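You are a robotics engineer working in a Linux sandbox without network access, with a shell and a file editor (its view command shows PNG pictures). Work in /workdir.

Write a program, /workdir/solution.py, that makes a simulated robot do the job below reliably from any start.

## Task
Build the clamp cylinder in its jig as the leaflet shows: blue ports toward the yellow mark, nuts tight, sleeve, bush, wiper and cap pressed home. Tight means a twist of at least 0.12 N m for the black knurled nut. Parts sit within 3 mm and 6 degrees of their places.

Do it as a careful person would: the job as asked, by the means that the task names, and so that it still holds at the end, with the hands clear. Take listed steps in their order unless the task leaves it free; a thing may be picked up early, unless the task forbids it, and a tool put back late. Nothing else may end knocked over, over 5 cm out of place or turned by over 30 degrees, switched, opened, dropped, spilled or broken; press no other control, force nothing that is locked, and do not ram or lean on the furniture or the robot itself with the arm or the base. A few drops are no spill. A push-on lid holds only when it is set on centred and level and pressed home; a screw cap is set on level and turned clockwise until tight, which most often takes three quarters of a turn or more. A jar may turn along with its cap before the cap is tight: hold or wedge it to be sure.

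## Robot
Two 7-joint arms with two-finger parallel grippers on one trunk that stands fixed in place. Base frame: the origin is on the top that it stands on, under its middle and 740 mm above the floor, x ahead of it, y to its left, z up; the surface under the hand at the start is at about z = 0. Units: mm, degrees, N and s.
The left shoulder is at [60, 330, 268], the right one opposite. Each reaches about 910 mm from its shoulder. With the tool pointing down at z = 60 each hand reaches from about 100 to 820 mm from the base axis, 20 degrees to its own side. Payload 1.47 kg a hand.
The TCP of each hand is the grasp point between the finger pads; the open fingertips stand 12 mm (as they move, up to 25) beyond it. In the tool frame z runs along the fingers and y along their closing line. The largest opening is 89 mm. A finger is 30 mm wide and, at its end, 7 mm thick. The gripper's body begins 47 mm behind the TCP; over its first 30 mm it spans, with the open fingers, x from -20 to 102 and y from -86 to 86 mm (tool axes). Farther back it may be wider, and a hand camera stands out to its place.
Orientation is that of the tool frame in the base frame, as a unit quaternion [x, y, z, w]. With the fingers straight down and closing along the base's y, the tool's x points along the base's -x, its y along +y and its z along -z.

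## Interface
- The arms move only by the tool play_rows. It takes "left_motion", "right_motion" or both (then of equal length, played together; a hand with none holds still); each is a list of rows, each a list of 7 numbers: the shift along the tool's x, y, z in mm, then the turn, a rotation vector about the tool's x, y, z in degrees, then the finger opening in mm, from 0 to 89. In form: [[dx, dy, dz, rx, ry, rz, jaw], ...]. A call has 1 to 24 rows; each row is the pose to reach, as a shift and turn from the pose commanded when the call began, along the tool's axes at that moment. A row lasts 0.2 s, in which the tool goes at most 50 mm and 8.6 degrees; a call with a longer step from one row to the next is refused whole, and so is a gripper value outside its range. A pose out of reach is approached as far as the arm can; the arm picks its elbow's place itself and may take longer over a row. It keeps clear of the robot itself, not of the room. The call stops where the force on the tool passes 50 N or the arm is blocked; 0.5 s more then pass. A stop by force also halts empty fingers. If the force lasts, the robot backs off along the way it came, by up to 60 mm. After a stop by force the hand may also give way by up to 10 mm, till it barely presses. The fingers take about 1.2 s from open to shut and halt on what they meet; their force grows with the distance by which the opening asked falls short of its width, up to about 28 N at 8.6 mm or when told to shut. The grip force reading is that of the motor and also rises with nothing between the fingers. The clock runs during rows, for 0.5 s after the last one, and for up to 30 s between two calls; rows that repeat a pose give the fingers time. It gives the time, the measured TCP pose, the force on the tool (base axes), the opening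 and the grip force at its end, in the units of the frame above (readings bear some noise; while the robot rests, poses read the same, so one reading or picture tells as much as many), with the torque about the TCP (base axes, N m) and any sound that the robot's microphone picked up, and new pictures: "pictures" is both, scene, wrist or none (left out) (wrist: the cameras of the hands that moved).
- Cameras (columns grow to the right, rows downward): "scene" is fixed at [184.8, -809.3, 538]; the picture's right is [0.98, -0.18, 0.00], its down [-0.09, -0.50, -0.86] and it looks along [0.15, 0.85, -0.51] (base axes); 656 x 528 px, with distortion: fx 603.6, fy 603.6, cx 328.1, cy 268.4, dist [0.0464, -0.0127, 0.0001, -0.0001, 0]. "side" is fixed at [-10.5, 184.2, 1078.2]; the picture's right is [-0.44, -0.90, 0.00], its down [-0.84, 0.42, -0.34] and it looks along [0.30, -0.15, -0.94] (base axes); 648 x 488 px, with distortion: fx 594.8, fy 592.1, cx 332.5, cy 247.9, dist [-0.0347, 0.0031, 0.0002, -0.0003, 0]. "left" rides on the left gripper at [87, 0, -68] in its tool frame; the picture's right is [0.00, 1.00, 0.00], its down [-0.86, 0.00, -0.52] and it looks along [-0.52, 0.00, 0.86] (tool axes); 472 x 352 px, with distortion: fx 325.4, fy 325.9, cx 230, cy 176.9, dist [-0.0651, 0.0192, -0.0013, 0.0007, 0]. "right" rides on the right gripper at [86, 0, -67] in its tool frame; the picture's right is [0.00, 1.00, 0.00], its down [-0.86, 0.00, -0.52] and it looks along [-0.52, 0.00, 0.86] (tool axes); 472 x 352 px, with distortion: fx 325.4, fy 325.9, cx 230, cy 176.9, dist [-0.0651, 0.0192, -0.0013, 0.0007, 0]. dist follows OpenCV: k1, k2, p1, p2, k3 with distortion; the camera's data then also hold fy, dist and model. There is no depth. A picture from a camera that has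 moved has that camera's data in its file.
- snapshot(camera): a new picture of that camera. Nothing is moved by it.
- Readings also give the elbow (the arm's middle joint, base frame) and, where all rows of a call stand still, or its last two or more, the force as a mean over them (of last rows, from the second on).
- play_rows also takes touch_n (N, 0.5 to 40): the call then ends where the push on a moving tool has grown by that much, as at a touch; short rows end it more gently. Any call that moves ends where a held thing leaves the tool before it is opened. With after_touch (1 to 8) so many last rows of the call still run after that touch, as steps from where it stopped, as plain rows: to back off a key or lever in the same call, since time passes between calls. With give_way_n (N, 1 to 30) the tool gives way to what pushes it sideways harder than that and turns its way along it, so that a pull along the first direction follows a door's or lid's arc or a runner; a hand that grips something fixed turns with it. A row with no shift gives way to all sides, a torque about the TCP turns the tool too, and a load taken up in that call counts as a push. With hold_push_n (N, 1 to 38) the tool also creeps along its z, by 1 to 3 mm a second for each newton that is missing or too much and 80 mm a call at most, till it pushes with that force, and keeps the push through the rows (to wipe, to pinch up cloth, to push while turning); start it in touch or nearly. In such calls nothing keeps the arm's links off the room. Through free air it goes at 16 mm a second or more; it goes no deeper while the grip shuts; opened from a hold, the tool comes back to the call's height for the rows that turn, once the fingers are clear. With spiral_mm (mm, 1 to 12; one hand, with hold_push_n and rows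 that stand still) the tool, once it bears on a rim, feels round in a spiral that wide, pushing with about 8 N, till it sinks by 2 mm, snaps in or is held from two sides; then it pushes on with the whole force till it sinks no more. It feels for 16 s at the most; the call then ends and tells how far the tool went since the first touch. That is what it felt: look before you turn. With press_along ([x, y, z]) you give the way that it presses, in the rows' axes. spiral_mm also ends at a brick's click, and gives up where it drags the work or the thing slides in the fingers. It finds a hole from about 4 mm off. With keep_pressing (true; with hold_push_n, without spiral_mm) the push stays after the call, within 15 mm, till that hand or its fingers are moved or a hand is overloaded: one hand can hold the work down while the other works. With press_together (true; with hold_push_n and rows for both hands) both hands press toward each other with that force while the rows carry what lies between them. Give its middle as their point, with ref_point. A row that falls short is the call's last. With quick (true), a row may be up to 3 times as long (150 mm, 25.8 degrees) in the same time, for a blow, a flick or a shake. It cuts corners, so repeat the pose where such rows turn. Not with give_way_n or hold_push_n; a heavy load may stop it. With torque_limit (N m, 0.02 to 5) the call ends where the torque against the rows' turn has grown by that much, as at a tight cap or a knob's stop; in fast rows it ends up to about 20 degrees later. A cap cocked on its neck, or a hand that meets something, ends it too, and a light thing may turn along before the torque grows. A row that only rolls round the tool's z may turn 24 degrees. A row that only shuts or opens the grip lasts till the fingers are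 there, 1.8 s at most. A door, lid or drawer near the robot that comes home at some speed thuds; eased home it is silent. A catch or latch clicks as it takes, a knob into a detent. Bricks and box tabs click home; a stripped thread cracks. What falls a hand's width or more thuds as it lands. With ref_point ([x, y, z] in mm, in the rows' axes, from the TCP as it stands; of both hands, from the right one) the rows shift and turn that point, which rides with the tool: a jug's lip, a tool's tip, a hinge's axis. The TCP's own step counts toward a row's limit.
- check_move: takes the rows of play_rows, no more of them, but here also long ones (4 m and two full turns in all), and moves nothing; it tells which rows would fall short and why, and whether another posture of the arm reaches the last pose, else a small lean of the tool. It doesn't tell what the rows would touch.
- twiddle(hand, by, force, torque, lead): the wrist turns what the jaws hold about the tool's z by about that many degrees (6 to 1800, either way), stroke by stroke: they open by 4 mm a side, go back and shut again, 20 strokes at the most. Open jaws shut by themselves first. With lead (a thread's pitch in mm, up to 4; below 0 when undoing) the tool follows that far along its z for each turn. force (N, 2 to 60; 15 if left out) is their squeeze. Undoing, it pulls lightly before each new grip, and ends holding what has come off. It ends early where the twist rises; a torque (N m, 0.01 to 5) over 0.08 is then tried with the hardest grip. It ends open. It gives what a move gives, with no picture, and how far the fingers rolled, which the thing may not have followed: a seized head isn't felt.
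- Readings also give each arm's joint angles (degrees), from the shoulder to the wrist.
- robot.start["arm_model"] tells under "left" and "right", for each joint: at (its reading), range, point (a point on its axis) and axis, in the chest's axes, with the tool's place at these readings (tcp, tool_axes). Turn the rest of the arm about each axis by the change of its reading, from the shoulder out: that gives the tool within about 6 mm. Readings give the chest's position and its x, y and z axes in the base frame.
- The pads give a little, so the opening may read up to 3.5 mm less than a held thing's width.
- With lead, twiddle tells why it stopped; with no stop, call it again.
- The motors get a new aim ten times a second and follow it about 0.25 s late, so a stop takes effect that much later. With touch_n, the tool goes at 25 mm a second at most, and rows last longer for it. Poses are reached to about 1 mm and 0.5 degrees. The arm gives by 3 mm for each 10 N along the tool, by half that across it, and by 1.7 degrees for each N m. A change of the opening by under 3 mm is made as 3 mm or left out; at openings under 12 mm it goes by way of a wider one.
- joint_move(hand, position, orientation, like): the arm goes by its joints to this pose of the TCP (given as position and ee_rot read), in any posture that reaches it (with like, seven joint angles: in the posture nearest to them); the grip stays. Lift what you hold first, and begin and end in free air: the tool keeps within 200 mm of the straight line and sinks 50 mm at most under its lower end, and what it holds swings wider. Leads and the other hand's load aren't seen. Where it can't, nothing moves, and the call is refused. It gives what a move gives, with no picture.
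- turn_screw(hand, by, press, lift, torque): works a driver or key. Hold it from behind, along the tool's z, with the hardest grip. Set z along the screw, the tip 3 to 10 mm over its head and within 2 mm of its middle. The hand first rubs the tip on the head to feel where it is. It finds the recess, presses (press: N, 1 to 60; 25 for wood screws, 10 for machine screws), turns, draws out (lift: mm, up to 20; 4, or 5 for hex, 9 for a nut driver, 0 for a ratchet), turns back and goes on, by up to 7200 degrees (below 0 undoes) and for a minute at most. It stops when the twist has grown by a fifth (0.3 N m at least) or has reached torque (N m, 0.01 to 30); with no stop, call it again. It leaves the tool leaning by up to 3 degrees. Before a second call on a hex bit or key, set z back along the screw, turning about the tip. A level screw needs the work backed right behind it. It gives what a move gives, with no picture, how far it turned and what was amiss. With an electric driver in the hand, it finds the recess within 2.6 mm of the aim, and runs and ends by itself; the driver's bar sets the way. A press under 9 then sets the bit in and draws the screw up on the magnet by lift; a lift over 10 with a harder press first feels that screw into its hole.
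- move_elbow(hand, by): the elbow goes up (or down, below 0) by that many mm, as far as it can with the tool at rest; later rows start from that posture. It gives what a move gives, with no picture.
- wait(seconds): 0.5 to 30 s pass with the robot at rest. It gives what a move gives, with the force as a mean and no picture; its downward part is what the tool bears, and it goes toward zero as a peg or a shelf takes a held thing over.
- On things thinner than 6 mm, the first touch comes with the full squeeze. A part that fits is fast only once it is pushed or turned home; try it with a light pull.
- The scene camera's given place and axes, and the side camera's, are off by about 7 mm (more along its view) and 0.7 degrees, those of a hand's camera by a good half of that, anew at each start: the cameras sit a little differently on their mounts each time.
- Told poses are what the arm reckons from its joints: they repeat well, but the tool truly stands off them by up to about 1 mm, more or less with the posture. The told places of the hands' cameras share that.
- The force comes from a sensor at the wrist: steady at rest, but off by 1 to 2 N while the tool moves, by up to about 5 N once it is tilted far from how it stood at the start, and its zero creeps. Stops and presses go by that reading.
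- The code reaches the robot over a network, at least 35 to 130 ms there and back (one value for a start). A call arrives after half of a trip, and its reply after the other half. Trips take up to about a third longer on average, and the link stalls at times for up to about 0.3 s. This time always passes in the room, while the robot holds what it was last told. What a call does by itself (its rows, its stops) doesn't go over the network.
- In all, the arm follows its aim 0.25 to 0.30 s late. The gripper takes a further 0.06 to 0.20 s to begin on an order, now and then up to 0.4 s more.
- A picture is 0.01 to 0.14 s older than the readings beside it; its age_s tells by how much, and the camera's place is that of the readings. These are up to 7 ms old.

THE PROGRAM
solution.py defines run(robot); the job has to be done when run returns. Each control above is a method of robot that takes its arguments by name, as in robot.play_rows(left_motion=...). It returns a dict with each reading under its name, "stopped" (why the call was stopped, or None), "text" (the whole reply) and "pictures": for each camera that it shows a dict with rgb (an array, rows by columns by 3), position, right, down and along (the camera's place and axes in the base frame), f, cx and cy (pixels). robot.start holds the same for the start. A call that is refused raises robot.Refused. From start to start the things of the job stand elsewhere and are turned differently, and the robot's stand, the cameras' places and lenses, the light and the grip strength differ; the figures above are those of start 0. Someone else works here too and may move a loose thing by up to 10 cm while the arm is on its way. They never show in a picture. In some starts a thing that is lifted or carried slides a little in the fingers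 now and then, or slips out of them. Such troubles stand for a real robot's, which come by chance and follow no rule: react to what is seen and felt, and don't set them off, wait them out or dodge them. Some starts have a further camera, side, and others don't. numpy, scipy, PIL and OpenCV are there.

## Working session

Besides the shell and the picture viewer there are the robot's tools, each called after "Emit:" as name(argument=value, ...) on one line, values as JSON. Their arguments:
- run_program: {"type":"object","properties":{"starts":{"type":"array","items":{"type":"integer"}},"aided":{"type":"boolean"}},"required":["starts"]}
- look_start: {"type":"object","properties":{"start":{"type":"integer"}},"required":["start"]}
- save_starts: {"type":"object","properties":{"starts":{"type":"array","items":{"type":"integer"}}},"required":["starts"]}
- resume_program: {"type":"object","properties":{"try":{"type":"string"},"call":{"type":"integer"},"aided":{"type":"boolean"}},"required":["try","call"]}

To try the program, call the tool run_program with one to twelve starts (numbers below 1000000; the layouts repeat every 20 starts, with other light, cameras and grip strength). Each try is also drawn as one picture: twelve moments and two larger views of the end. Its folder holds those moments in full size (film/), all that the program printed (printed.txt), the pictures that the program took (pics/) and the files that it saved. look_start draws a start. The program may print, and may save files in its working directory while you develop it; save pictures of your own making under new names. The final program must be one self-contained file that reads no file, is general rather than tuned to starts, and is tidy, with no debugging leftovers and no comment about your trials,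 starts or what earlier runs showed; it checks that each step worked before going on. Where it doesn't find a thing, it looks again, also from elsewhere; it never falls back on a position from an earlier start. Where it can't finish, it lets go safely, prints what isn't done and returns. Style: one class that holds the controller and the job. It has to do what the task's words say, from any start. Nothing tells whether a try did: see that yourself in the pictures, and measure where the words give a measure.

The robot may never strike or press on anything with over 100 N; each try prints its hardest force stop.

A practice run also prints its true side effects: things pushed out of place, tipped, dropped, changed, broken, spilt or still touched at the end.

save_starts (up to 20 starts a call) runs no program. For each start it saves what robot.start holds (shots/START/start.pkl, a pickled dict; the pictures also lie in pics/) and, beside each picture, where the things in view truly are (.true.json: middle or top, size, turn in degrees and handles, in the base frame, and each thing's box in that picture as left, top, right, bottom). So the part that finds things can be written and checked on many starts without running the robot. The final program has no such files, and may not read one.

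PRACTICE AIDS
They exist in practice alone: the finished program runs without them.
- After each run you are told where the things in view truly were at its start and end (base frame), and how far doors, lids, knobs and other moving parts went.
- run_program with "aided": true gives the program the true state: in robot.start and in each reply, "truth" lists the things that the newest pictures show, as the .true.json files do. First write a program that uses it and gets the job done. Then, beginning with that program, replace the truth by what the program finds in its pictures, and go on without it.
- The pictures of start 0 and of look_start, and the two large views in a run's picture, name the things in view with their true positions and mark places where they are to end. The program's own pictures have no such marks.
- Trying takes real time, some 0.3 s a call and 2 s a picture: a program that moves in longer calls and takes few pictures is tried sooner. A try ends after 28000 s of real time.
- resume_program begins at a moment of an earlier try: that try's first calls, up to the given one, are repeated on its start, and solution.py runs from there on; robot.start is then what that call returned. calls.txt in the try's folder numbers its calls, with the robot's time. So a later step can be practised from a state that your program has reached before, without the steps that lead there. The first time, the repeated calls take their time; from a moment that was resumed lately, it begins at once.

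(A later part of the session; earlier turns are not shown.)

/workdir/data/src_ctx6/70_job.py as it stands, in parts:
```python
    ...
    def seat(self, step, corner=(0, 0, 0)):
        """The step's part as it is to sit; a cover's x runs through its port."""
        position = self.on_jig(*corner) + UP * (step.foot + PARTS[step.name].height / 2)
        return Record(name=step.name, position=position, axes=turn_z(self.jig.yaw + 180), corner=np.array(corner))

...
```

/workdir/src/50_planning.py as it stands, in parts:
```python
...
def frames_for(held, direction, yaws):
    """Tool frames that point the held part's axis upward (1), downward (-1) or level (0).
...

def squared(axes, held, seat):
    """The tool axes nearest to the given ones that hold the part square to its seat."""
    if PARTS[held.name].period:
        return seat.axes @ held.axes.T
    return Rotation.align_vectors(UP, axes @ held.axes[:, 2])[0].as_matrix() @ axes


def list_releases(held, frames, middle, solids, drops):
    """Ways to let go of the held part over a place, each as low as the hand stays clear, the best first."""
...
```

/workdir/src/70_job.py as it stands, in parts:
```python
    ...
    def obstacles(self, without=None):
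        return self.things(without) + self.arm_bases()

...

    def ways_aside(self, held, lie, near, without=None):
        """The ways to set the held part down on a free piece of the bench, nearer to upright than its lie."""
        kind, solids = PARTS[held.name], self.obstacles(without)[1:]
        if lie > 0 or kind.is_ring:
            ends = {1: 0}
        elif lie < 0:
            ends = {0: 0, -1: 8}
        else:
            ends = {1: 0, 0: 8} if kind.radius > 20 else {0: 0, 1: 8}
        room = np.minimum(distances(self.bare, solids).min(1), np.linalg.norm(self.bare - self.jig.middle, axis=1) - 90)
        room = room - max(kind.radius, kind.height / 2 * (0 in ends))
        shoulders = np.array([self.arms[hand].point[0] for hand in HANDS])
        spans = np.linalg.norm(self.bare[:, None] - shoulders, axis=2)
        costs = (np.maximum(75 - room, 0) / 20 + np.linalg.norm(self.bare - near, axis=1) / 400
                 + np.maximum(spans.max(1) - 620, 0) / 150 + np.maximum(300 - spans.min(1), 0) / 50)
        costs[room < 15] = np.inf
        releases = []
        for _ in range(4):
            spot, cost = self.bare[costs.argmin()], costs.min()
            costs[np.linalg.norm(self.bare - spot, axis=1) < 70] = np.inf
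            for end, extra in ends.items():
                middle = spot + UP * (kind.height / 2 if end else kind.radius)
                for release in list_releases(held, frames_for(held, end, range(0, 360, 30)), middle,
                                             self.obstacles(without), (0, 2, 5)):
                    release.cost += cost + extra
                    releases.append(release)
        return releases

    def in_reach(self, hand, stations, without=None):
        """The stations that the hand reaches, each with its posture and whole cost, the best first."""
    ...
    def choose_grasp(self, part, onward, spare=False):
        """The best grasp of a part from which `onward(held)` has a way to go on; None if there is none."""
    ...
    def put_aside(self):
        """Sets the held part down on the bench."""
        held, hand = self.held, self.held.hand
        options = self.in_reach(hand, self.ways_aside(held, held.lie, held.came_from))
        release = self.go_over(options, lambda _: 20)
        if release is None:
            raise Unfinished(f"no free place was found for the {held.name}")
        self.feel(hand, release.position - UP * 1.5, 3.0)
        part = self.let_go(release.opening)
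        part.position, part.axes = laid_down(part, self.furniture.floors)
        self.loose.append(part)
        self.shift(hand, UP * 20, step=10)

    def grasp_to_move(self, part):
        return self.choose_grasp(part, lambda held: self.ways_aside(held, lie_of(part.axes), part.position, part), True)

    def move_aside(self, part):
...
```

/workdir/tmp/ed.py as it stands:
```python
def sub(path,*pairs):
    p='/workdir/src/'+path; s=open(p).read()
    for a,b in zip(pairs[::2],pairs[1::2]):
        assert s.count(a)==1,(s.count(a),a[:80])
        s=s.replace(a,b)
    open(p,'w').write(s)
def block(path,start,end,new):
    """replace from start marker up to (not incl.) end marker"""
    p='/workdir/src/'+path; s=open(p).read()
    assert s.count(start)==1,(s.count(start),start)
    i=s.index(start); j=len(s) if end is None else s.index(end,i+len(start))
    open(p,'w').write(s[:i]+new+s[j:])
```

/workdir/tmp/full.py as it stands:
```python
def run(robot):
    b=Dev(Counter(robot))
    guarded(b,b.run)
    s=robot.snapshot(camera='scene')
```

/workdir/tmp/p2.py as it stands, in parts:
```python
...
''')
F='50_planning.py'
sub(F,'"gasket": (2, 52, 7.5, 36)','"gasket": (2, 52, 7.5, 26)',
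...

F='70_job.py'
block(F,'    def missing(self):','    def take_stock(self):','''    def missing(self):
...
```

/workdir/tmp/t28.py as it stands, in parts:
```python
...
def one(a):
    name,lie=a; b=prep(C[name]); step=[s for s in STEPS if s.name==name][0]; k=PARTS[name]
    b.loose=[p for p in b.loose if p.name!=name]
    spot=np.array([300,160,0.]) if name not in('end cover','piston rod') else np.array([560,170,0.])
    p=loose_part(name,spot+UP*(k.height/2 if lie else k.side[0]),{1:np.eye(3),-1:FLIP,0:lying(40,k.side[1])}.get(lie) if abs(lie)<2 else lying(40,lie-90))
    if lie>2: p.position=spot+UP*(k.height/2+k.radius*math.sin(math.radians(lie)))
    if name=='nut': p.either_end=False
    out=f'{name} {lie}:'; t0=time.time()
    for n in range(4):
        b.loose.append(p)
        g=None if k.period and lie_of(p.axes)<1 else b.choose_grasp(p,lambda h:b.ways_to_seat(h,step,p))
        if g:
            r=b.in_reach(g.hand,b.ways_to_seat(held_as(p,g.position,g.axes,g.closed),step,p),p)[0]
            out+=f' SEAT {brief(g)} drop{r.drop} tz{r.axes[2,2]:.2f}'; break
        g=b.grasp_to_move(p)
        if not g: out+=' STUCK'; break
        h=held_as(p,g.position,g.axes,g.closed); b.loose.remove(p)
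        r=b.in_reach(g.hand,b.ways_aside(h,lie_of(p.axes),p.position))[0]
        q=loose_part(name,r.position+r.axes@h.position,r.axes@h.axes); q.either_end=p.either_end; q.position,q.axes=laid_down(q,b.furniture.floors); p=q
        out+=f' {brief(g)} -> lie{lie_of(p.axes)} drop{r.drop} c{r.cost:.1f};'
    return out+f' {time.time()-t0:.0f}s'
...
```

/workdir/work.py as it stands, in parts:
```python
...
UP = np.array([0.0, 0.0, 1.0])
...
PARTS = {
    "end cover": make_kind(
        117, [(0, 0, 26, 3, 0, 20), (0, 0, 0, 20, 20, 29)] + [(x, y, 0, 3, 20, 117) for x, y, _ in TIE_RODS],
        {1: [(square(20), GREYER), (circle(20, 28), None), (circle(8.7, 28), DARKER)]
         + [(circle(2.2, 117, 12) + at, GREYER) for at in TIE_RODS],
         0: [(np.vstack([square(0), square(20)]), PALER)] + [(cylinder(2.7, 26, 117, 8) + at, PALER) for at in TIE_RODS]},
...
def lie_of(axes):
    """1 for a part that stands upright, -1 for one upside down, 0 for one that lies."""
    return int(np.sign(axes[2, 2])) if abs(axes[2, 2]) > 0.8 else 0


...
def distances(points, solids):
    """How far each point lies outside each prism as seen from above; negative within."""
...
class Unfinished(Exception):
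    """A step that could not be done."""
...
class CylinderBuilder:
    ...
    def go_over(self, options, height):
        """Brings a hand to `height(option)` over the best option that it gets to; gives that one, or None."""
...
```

```bash
cd /workdir/tmp; cat > p3.py <<'E'
from ed import *
F='70_job.py'
block(F,'    def ways_aside(','        shoulders =','''    def ways_aside(self, held, lie, near, without=None):
        """The ways to set the held part down with that lie on a free piece of the bench."""
        kind, solids = PARTS[held.name], self.obstacles(without)[1:]
        room = np.minimum(distances(self.bare, solids).min(1), np.linalg.norm(self.bare - self.jig.middle, axis=1) - 90)
        room = room - max(kind.radius, 0 if lie else kind.height / 2)
''')
sub(F,'''            for end, extra in ends.items():
                middle = spot + UP * (kind.height / 2 if end else kind.radius)
                for release in list_releases(held, frames_for(held, end, range(0, 360, 30)), middle,
                                             self.obstacles(without), (0, 2, 5)):
                    release.cost += cost + extra
                    releases.append(release)
''','''            middle = spot + UP * (kind.height / 2 if lie else kind.radius)
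            for release in list_releases(held, frames_for(held, lie, range(0, 360, 30)), middle,
                                         self.obstacles(without), (0, 2, 5)):
                release.cost += cost
                releases.append(release)
''','''        options = self.in_reach(hand, self.ways_aside(held, held.lie, held.came_from))
        release = self.go_over(options, lambda _: 20)
        if release is None:
            raise Unfinished(f"no free place was found for the {held.name}")
''','''        for lie in next_lies(held.name, held.lie):
            release = self.go_over(self.in_reach(hand, self.ways_aside(held, lie, held.came_from)), lambda _: 20)
            if release:
                break
        else:
            raise Unfinished(f"no free place was found for the {held.name}")
''','''        return self.choose_grasp(part, lambda held: self.ways_aside(held, lie_of(part.axes), part.position, part), True)
''','''        grasps = (self.choose_grasp(part, lambda held: self.ways_aside(held, lie, part.position, part), spare=True)
                  for lie in next_lies(part.name, lie_of(part.axes)))
        return next(filter(None, grasps), None)
''')
sub('50_planning.py','''def squared(axes''','''def next_lies(name, lie):
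    """The lies in which to set a part down that lay so, the best first: each is a step nearer to its seat."""
    if PARTS[name].is_ring:
        return [1]
    if lie == 0:
        return [1, 0] if PARTS[name].radius > 20 else [0, 1]
    return [1, 0] if lie > 0 else [0, -1]


def squared(axes''')
E
python3 p3.py; cd ..; python3 build.py tmp/full.py; cd tmp; sed -i 's/r=b.in_reach(g.hand,b.ways_aside(h,lie_of(p.axes),p.position))\[0\]/r=sum((b.in_reach(g.hand,b.ways_aside(h,l,p.position)) for l in next_lies(name,lie_of(p.axes))),[])[0]/; s/J=\[.*/J=[("rod cover",0),("rod cover",-1),("bush",-1),("cap",-1),("nut",-1)]/' t28.py; python3 t28.py
```

```text
2267 lines
rod cover 0: grasp(left yaw220 lean-30 aside0 d6.5 o70 c1.1) -> lie1 drop0 c1.1; SEAT grasp(right yaw270 lean0 aside0 d6.5 o70 c0.0) drop0 tz-1.00 11s
rod cover -1: grasp(left yaw180 lean-30 aside0 d4.0 o70 c1.4) -> lie0 drop0 c1.1; grasp(right yaw360 lean-30 aside0 d6.5 o70 c1.1) -> lie1 drop0 c1.3; SEAT grasp(right yaw300 lean0 aside0 d6.5 o70 c0.0) drop0 tz-1.00 47s
bush -1: grasp(right yaw240 lean0 aside0 d6.0 o38 c0.0) -> lie-1 drop0 c0.2; grasp(right yaw240 lean0 aside0 d6.0 o38 c0.0) -> lie-1 drop0 c0.2; grasp(right yaw240 lean0 aside0 d6.0 o38 c0.0) -> lie-1 drop0 c0.2; grasp(right yaw240 lean0 aside0 d6.0 o38 c0.0) -> lie-1 drop0 c0.2; 77s
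cap -1: grasp(right yaw240 lean0 aside0 d5.0 o28 c0.0) -> lie-1 drop0 c0.1; grasp(right yaw240 lean0 aside0 d5.0 o28 c0.0) -> lie-1 drop0 c0.1; grasp(right yaw240 lean0 aside0 d5.0 o28 c0.0) -> lie-1 drop0 c0.1; grasp(right yaw240 lean0 aside0 d5.0 o28 c0.0) -> lie-1 drop0 c0.1; 73s
nut -1: grasp(right yaw240 lean0 aside0 d6.5 o28 c0.0) -> lie-1 drop0 c0.1; grasp(right yaw240 lean0 aside0 d6.5 o28 c0.0) -> lie-1 drop0 c0.1; grasp(right yaw240 lean0 aside0 d6.5 o28 c0.0) -> lie-1 drop0 c0.1; grasp(right yaw240 lean0 aside0 d6.5 o28 c0.0) -> lie-1 drop0 c0.1; 80s
```

```bash
cd /workdir && wc -l src/*.py && cat src/50_planning.py
```

```text
    35 src/10_head.py
   106 src/20_geometry.py
   207 src/30_camera.py
    32 src/35_fit.py
    96 src/40_jig.py
   456 src/45_parts.py
   243 src/50_planning.py
   289 src/60_class.py
   678 src/70_job.py
  2142 total
# ---------------------------------------------------------------- planning grips
#
# The hand always comes down and goes up vertically, so only its lowest pose has to be clear.

ROOMY = 6.0  # more clearance than this is of no further use
TIGHT = 1.5  # the least clearance to work with

# How each part is held: the height of the pads' middle on it, its width there,
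# how far the fingertips may reach beyond, and the opening that is asked for.
GRIPS = {
    "end cover": (95, 68, 14, 58),
    "gasket": (2, 52, 7.5, 26),
    "piston rod": (97, 12, 12, 0),
    "blue seal": (3, 39, 5.5, 31),
    "white ring": (3, 39, 5.5, 30),
    "piston plate": (3, 38, 5.5, 29),
    "sleeve": (7, 20, 5, 11),
    "barrel": (51, 47, 5, 38),
    "rod cover": (19, 58, 6.5, 49),
    "nut": (10, 16, 6.5, 7),
    "bush": (18, 26, 4, 17),
    "wiper": (5, 23, 3.5, 14),
    "cap": (10, 16, 5, 7),
}
OTHER_GRIPS = {("end cover", 0): (72, 49, 7, 40), ("rod cover", -1): (14, 58, 6.5, 49), ("bush", -1): (14, 26, 6, 17)}


def shell(xs, ys, zs, gap):
    """Points on the faces of a box."""
    steps = [np.linspace(low, high, math.ceil(abs(high - low) / gap) + 1) for low, high in (xs, ys, zs)]
    points = box(*steps)
    return points[np.any((points == points.min(0)) | (points == points.max(0)), axis=1)]


GRIPPER_BODY = np.vstack([shell((-24, 32), (-56, 56), (-75, -45), 9), shell((-36, 36), (-56, 56), (-150, -75), 12),
                          shell((-61, -36), (-40, 40), (-126, -79), 12), shell((36, 70), (-19, 19), (-120, -76), 9),
                          shell((70, 115), (-19, 19), (-115, -63), 9),
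                          *(circle(50, z, 20) for z in range(-165, -290, -20))])


def gripper_points(opening):
    """Points on the outside of the hand, in the tool frame."""
    pad, tip = opening / 2, finger_reach(opening)
    knuckle = 55 + 34 * opening / OPEN
    finger = [shell((-15, 15), (pad, pad + 8.2), (tip - 24, tip), 5),
              shell((-15, 15), (pad + 1.8, pad + 8.2), (tip - 60, tip - 24), 6),
              shell((-9, 9), (pad + 8.2, pad + 14.3), (tip - 36, tip - 12), 6.2)]
    for share in np.linspace(0, 1, 7):
        outer = pad + 16 + share * (knuckle - pad - 16)
        finger.append(box(np.linspace(-17, 17, 5), np.linspace(pad + 8, outer, 4), [(tip - 36) * (1 - share) - 48 * share]))
    finger = np.vstack(finger + [shell((-17, 17), (50, knuckle), (-90, -48), 11)])
    return np.vstack([finger, finger * [1, -1, 1], GRIPPER_BODY])


def clearance(points, positions, frames, solids, most=ROOMY):
    """How far the points stay off the solids in each pose; a gap above a solid counts threefold."""
    result = np.full(len(positions), most, np.float32)
    cloud = points.astype(np.float32) @ frames.transpose(0, 2, 1).astype(np.float32)
    cloud = (cloud + positions[:, None].astype(np.float32)).reshape(-1, 3)
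    owner = np.repeat(np.arange(len(positions)), len(points))
    near = distances(positions, solids).min(0) < np.linalg.norm(points, axis=1).max() + most
    for solid in sorted(np.array(solids)[near].tolist(), key=lambda solid: -solid[7]):
        low = cloud[:, 2] < solid[7] + most / 3
        if not low.all():
            cloud, owner = cloud[low], owner[low]
        gaps = np.maximum(distances(cloud, [solid])[:, 0], 3 * (cloud[:, 2] - solid[7]))
        np.minimum.at(result, owner[gaps < most], gaps[gaps < most])
    return result


def crowding(gaps):
    """The cost of working with so little clearance."""
    return np.where(gaps < TIGHT, np.inf, ((ROOMY - gaps) / 3) ** 2)


def grip_for(part):
    return OTHER_GRIPS.get((part.name, lie_of(part.axes)), GRIPS[part.name])


def closing_lines(part, spare):
    """(camera yaw, width) of the ways to close on a part; with `spare`, also rough ones askew."""
    width, kind = grip_for(part)[1], PARTS[part.name]
    if is_askew(part):
        return [(bearing(part.axes[:, 2]) + turn + off, width) for turn in (0, 180) for off in (0, 20, -20)[:1 + 2 * spare]]
    if not lie_of(part.axes):
        turns = range(0, 360, 10 if spare and kind.height < 25 else 180)
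        return [(bearing(part.axes[:, 2]) + turn, round(np.abs(heading(turn)) @ [width, kind.height, 0]))
                for turn in turns]
    first = bearing(part.axes[:, 0]) + 45 * (part.name == "end cover")
    return [(first + turn, width) for turn in range(0, 360, kind.period or 15)]


def grip_point(part):
    """Where the pads' middle is to be; an end cover that lies is taken by its upper tie rods."""
    point = part.position + part.axes[:, 2] * (grip_for(part)[0] - PARTS[part.name].height / 2)
    return point + UP * 22 * (part.name == "end cover" and not lie_of(part.axes))


def grasp_pose(part, grasp):
    """The tool's pose that takes the part, as it lies, with that grasp."""
    axes = tool_axes(grasp.yaw, grasp.lean)
    return grip_point(part) - axes @ [grasp.aside, 0, finger_reach(grasp.closed) - grasp.depth], axes


def list_grasps(part, floors, solids, spare=False):
    """All ways to take a part that keep the hand clear of the solids, the best first."""
    point, (_, usual, deepest, squeeze) = grip_point(part), grip_for(part)
    height = point[2] - ground_under(point, floors)
    flat = height < 5 and not is_askew(part)  # the fingertips have to go right down to the ground
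    asides = (0, 6, -6, 10, -10) + (13, -13) * spare
    grasps = []
    for yaw, width in closing_lines(part, spare):
        closed = squeeze if part.name == "gasket" else width
        for lean, aside in itertools.product([0] if flat else (0, 15, -15, 30, -30, -40, 50), asides):
            rise, fall = math.sin(math.radians(lean)), math.cos(math.radians(lean))
            most = min(deepest, (height - 2 - 15 * abs(rise) - aside * rise) / fall)
            cost = abs(lean) / 30 + (aside / 9) ** 2 + (width - usual) / 3
            grasps += [Record(yaw=yaw, lean=lean, aside=aside, depth=depth, width=width, closed=closed, flat=flat,
                              opening=width + 2 * gap, cost=cost + (deepest - depth) / deepest)
                       for depth in {most, min(most, 3.5)} if flat or depth >= 2.5 for gap in (6, 3)]
    for grasp in grasps:
        grasp.position, grasp.axes = grasp_pose(part, grasp)
    for opening, closed in {(grasp.opening, grasp.closed) for grasp in grasps}:
        group = [grasp for grasp in grasps if (grasp.opening, grasp.closed) == (opening, closed)]
        poses = np.array([g.position for g in group]), np.array([g.axes for g in group])
        gaps = np.minimum(clearance(gripper_points(opening), *poses, solids + solids_of(part)),
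                          clearance(gripper_points(closed)[:-len(GRIPPER_BODY)], *poses, solids))
        for grasp, cost in zip(group, crowding(gaps)):
            grasp.cost += cost
    return sorted((grasp for grasp in grasps if np.isfinite(grasp.cost)), key=lambda grasp: grasp.cost)


def held_as(part, position, axes, width):
    """A part as the tool at that pose holds it: in the tool frame."""
    return Record(name=part.name, position=axes.T @ (part.position - position), axes=axes.T @ part.axes,
                  width=width, either_end=part.either_end)


def frames_for(held, direction, yaws):
    """Tool frames that point the held part's axis upward (1), downward (-1) or level (0).

    The closing line stays level, across each of the yaws.
    """
    axis = held.axes[:, 2]
    if abs(axis[1]) > (0.2 if direction else 0.95):
        leans = [] if direction else [0, 15, -15]
    else:
        upright = math.degrees(math.atan2(axis[0], -axis[2]))
        leans = [wrap(upright + turn) for turn in {1: [0], -1: [180], 0: [90, -90]}[direction]]
    return [tool_axes(yaw, lean) for lean in leans if abs(lean) < 105 for yaw in yaws]


def next_lies(name, lie):
    """The lies in which to set a part down that lay so, the best first: each is a step nearer to its seat."""
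    if PARTS[name].is_ring:
        return [1]
    if lie == 0:
        return [1, 0] if PARTS[name].radius > 20 else [0, 1]
    return [1, 0] if lie > 0 else [0, -1]


def squared(axes, held, seat):
    """The tool axes nearest to the given ones that hold the part square to its seat."""
    if PARTS[held.name].period:
        return seat.axes @ held.axes.T
    return Rotation.align_vectors(UP, axes @ held.axes[:, 2])[0].as_matrix() @ axes


def list_releases(held, frames, middle, solids, drops):
    """Ways to let go of the held part over a place, each as low as the hand stays clear, the best first."""
    if not frames:
        return []
    frames = np.array(frames)
    positions = middle - frames @ held.position
    opening = (GRIPS["gasket"][1] if held.name == "gasket" else round(held.width) + 1) + 7
    points = np.vstack([gripper_points(opening), gripper_points(held.width)[:-len(GRIPPER_BODY)]])
    costs = np.array([crowding(clearance(points, positions + UP * drop, frames, solids)) + drop / 6 for drop in drops])
    costs += 1.5 * np.maximum(-frames[:, 2, 0] - 0.5, 0)  # the camera had better not hang low
    releases = [Record(position=position + UP * drops[k], axes=axes, drop=drops[k], cost=cost[k], opening=opening)
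                for position, axes, cost, k in zip(positions, frames, costs.T, costs.argmin(0))]
    return sorted((release for release in releases if np.isfinite(release.cost)), key=lambda r: r.cost)


HAND_CORNERS = np.vstack([box((-15, 15), (-50, 50), [20]), box((-20, 20), (-85, 85), (-40, -90)),
                          box((-60, 115), (-20, 20), (-65, -120)), box((-36, 36), (-55, 55), [-150])])


def postures_for(arm, positions, frames, seeds=None):
    """Joint angles for each pose, their cost (inf where the robot is in its own way) and the joints' places."""
    angles, costs, joints = inverse_kinematics(arm, positions, frames, seeds)
    hand = HAND_CORNERS @ frames.transpose(0, 2, 1) + positions[:, None]
    wrist = np.concatenate([joints[:, 5:], joints[:, 6:] - 97 * frames[:, None, :, 2]], 1)
    columns = arm.point[0, :2], arm.point[0, :2] * [1, -1]
    for points, column, least in ((hand, columns[0], 72), (hand, columns[1], 135), (wrist, columns[1], 205)):
        spare = np.linalg.norm(points[..., :2] - column, axis=2).min(1) - least
        costs = np.where(spare < 0, np.inf, costs + np.maximum(30 - spare, 0) / 15)
    stretch = np.linalg.norm(joints[:, 5] - joints[:, 1], axis=1)
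    return angles, costs + np.maximum(stretch - 580, 0) / 40 + np.maximum(-30 - angles[:, 5], 0) / 15, joints


def reach_costs(arm, stations, solids):
    """How hard it is for an arm to work at each station and a little above it, and its postures there."""
    positions, frames = np.array([s.position for s in stations]), np.array([s.axes for s in stations])
    angles, costs, joints = postures_for(arm, positions, frames)
    costs = np.maximum(costs, postures_for(arm, positions + UP * 70, frames, angles)[1])
    links = np.concatenate([joints[:, 3:-1] + share * np.diff(joints[:, 3:], axis=1) for share in (0, 0.3, 0.6)], 1)
    gaps = np.maximum(distances(links, solids), links[..., 2:] - np.array(solids)[:, 7]).min((1, 2))
    return np.where(gaps < 62, np.inf, costs), angles


# ---------------------------------------------------------------- the leaflet's steps

def make_step(name, foot, entry, fall=0, slack=4.5, pressed=False):
    """A part's foot comes to rest at `foot` and first meets the work at `entry`.

    It may slide down the last `fall` mm by itself, where the hand can't follow.
    """
    return Record(name=name, foot=foot, entry=entry, drops=tuple(range(0, fall + 1, 2)), slack=slack, pressed=pressed)


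NUT_CAUGHT = 128.0  # the middle of a nut that rests on the start of its thread
STEPS = [
    make_step("end cover", 10, 22),
    make_step("gasket", 30, 127, 50),
    make_step("piston rod", 27, 127),
    make_step("blue seal", 44, 154, 56),
    make_step("white ring", 50, 154, 56),
    make_step("piston plate", 56, 154, 56),
    make_step("sleeve", 62.5, 154, 56, pressed=True),
    make_step("barrel", 34, 154, 16),
    make_step("gasket", 90, 154, 16),
    make_step("rod cover", 85, 154),
    *[Record(**{**vars(make_step("nut", 112, 127, slack=8)), "drops": (2,)})] * 4,
    make_step("bush", 100, 154, 30, pressed=True),
    make_step("wiper", 123, 154, 16, pressed=True),
    make_step("cap", 141, 154, 4, slack=6, pressed=True),
]

# Where to try next when a part is held up: toward the camera, and along the closing line.
FEELS = ((1.3, 0), (-1.3, 0), (0, 1.2), (0, -1.2), (2.6, 0), (-2.6, 0), (1.4, 1.4), (-1.4, -1.4), (1.4, -1.4),
         (-1.4, 1.4), (0, 2.4), (0, -2.4), (3.8, 0), (-3.8, 0))
```

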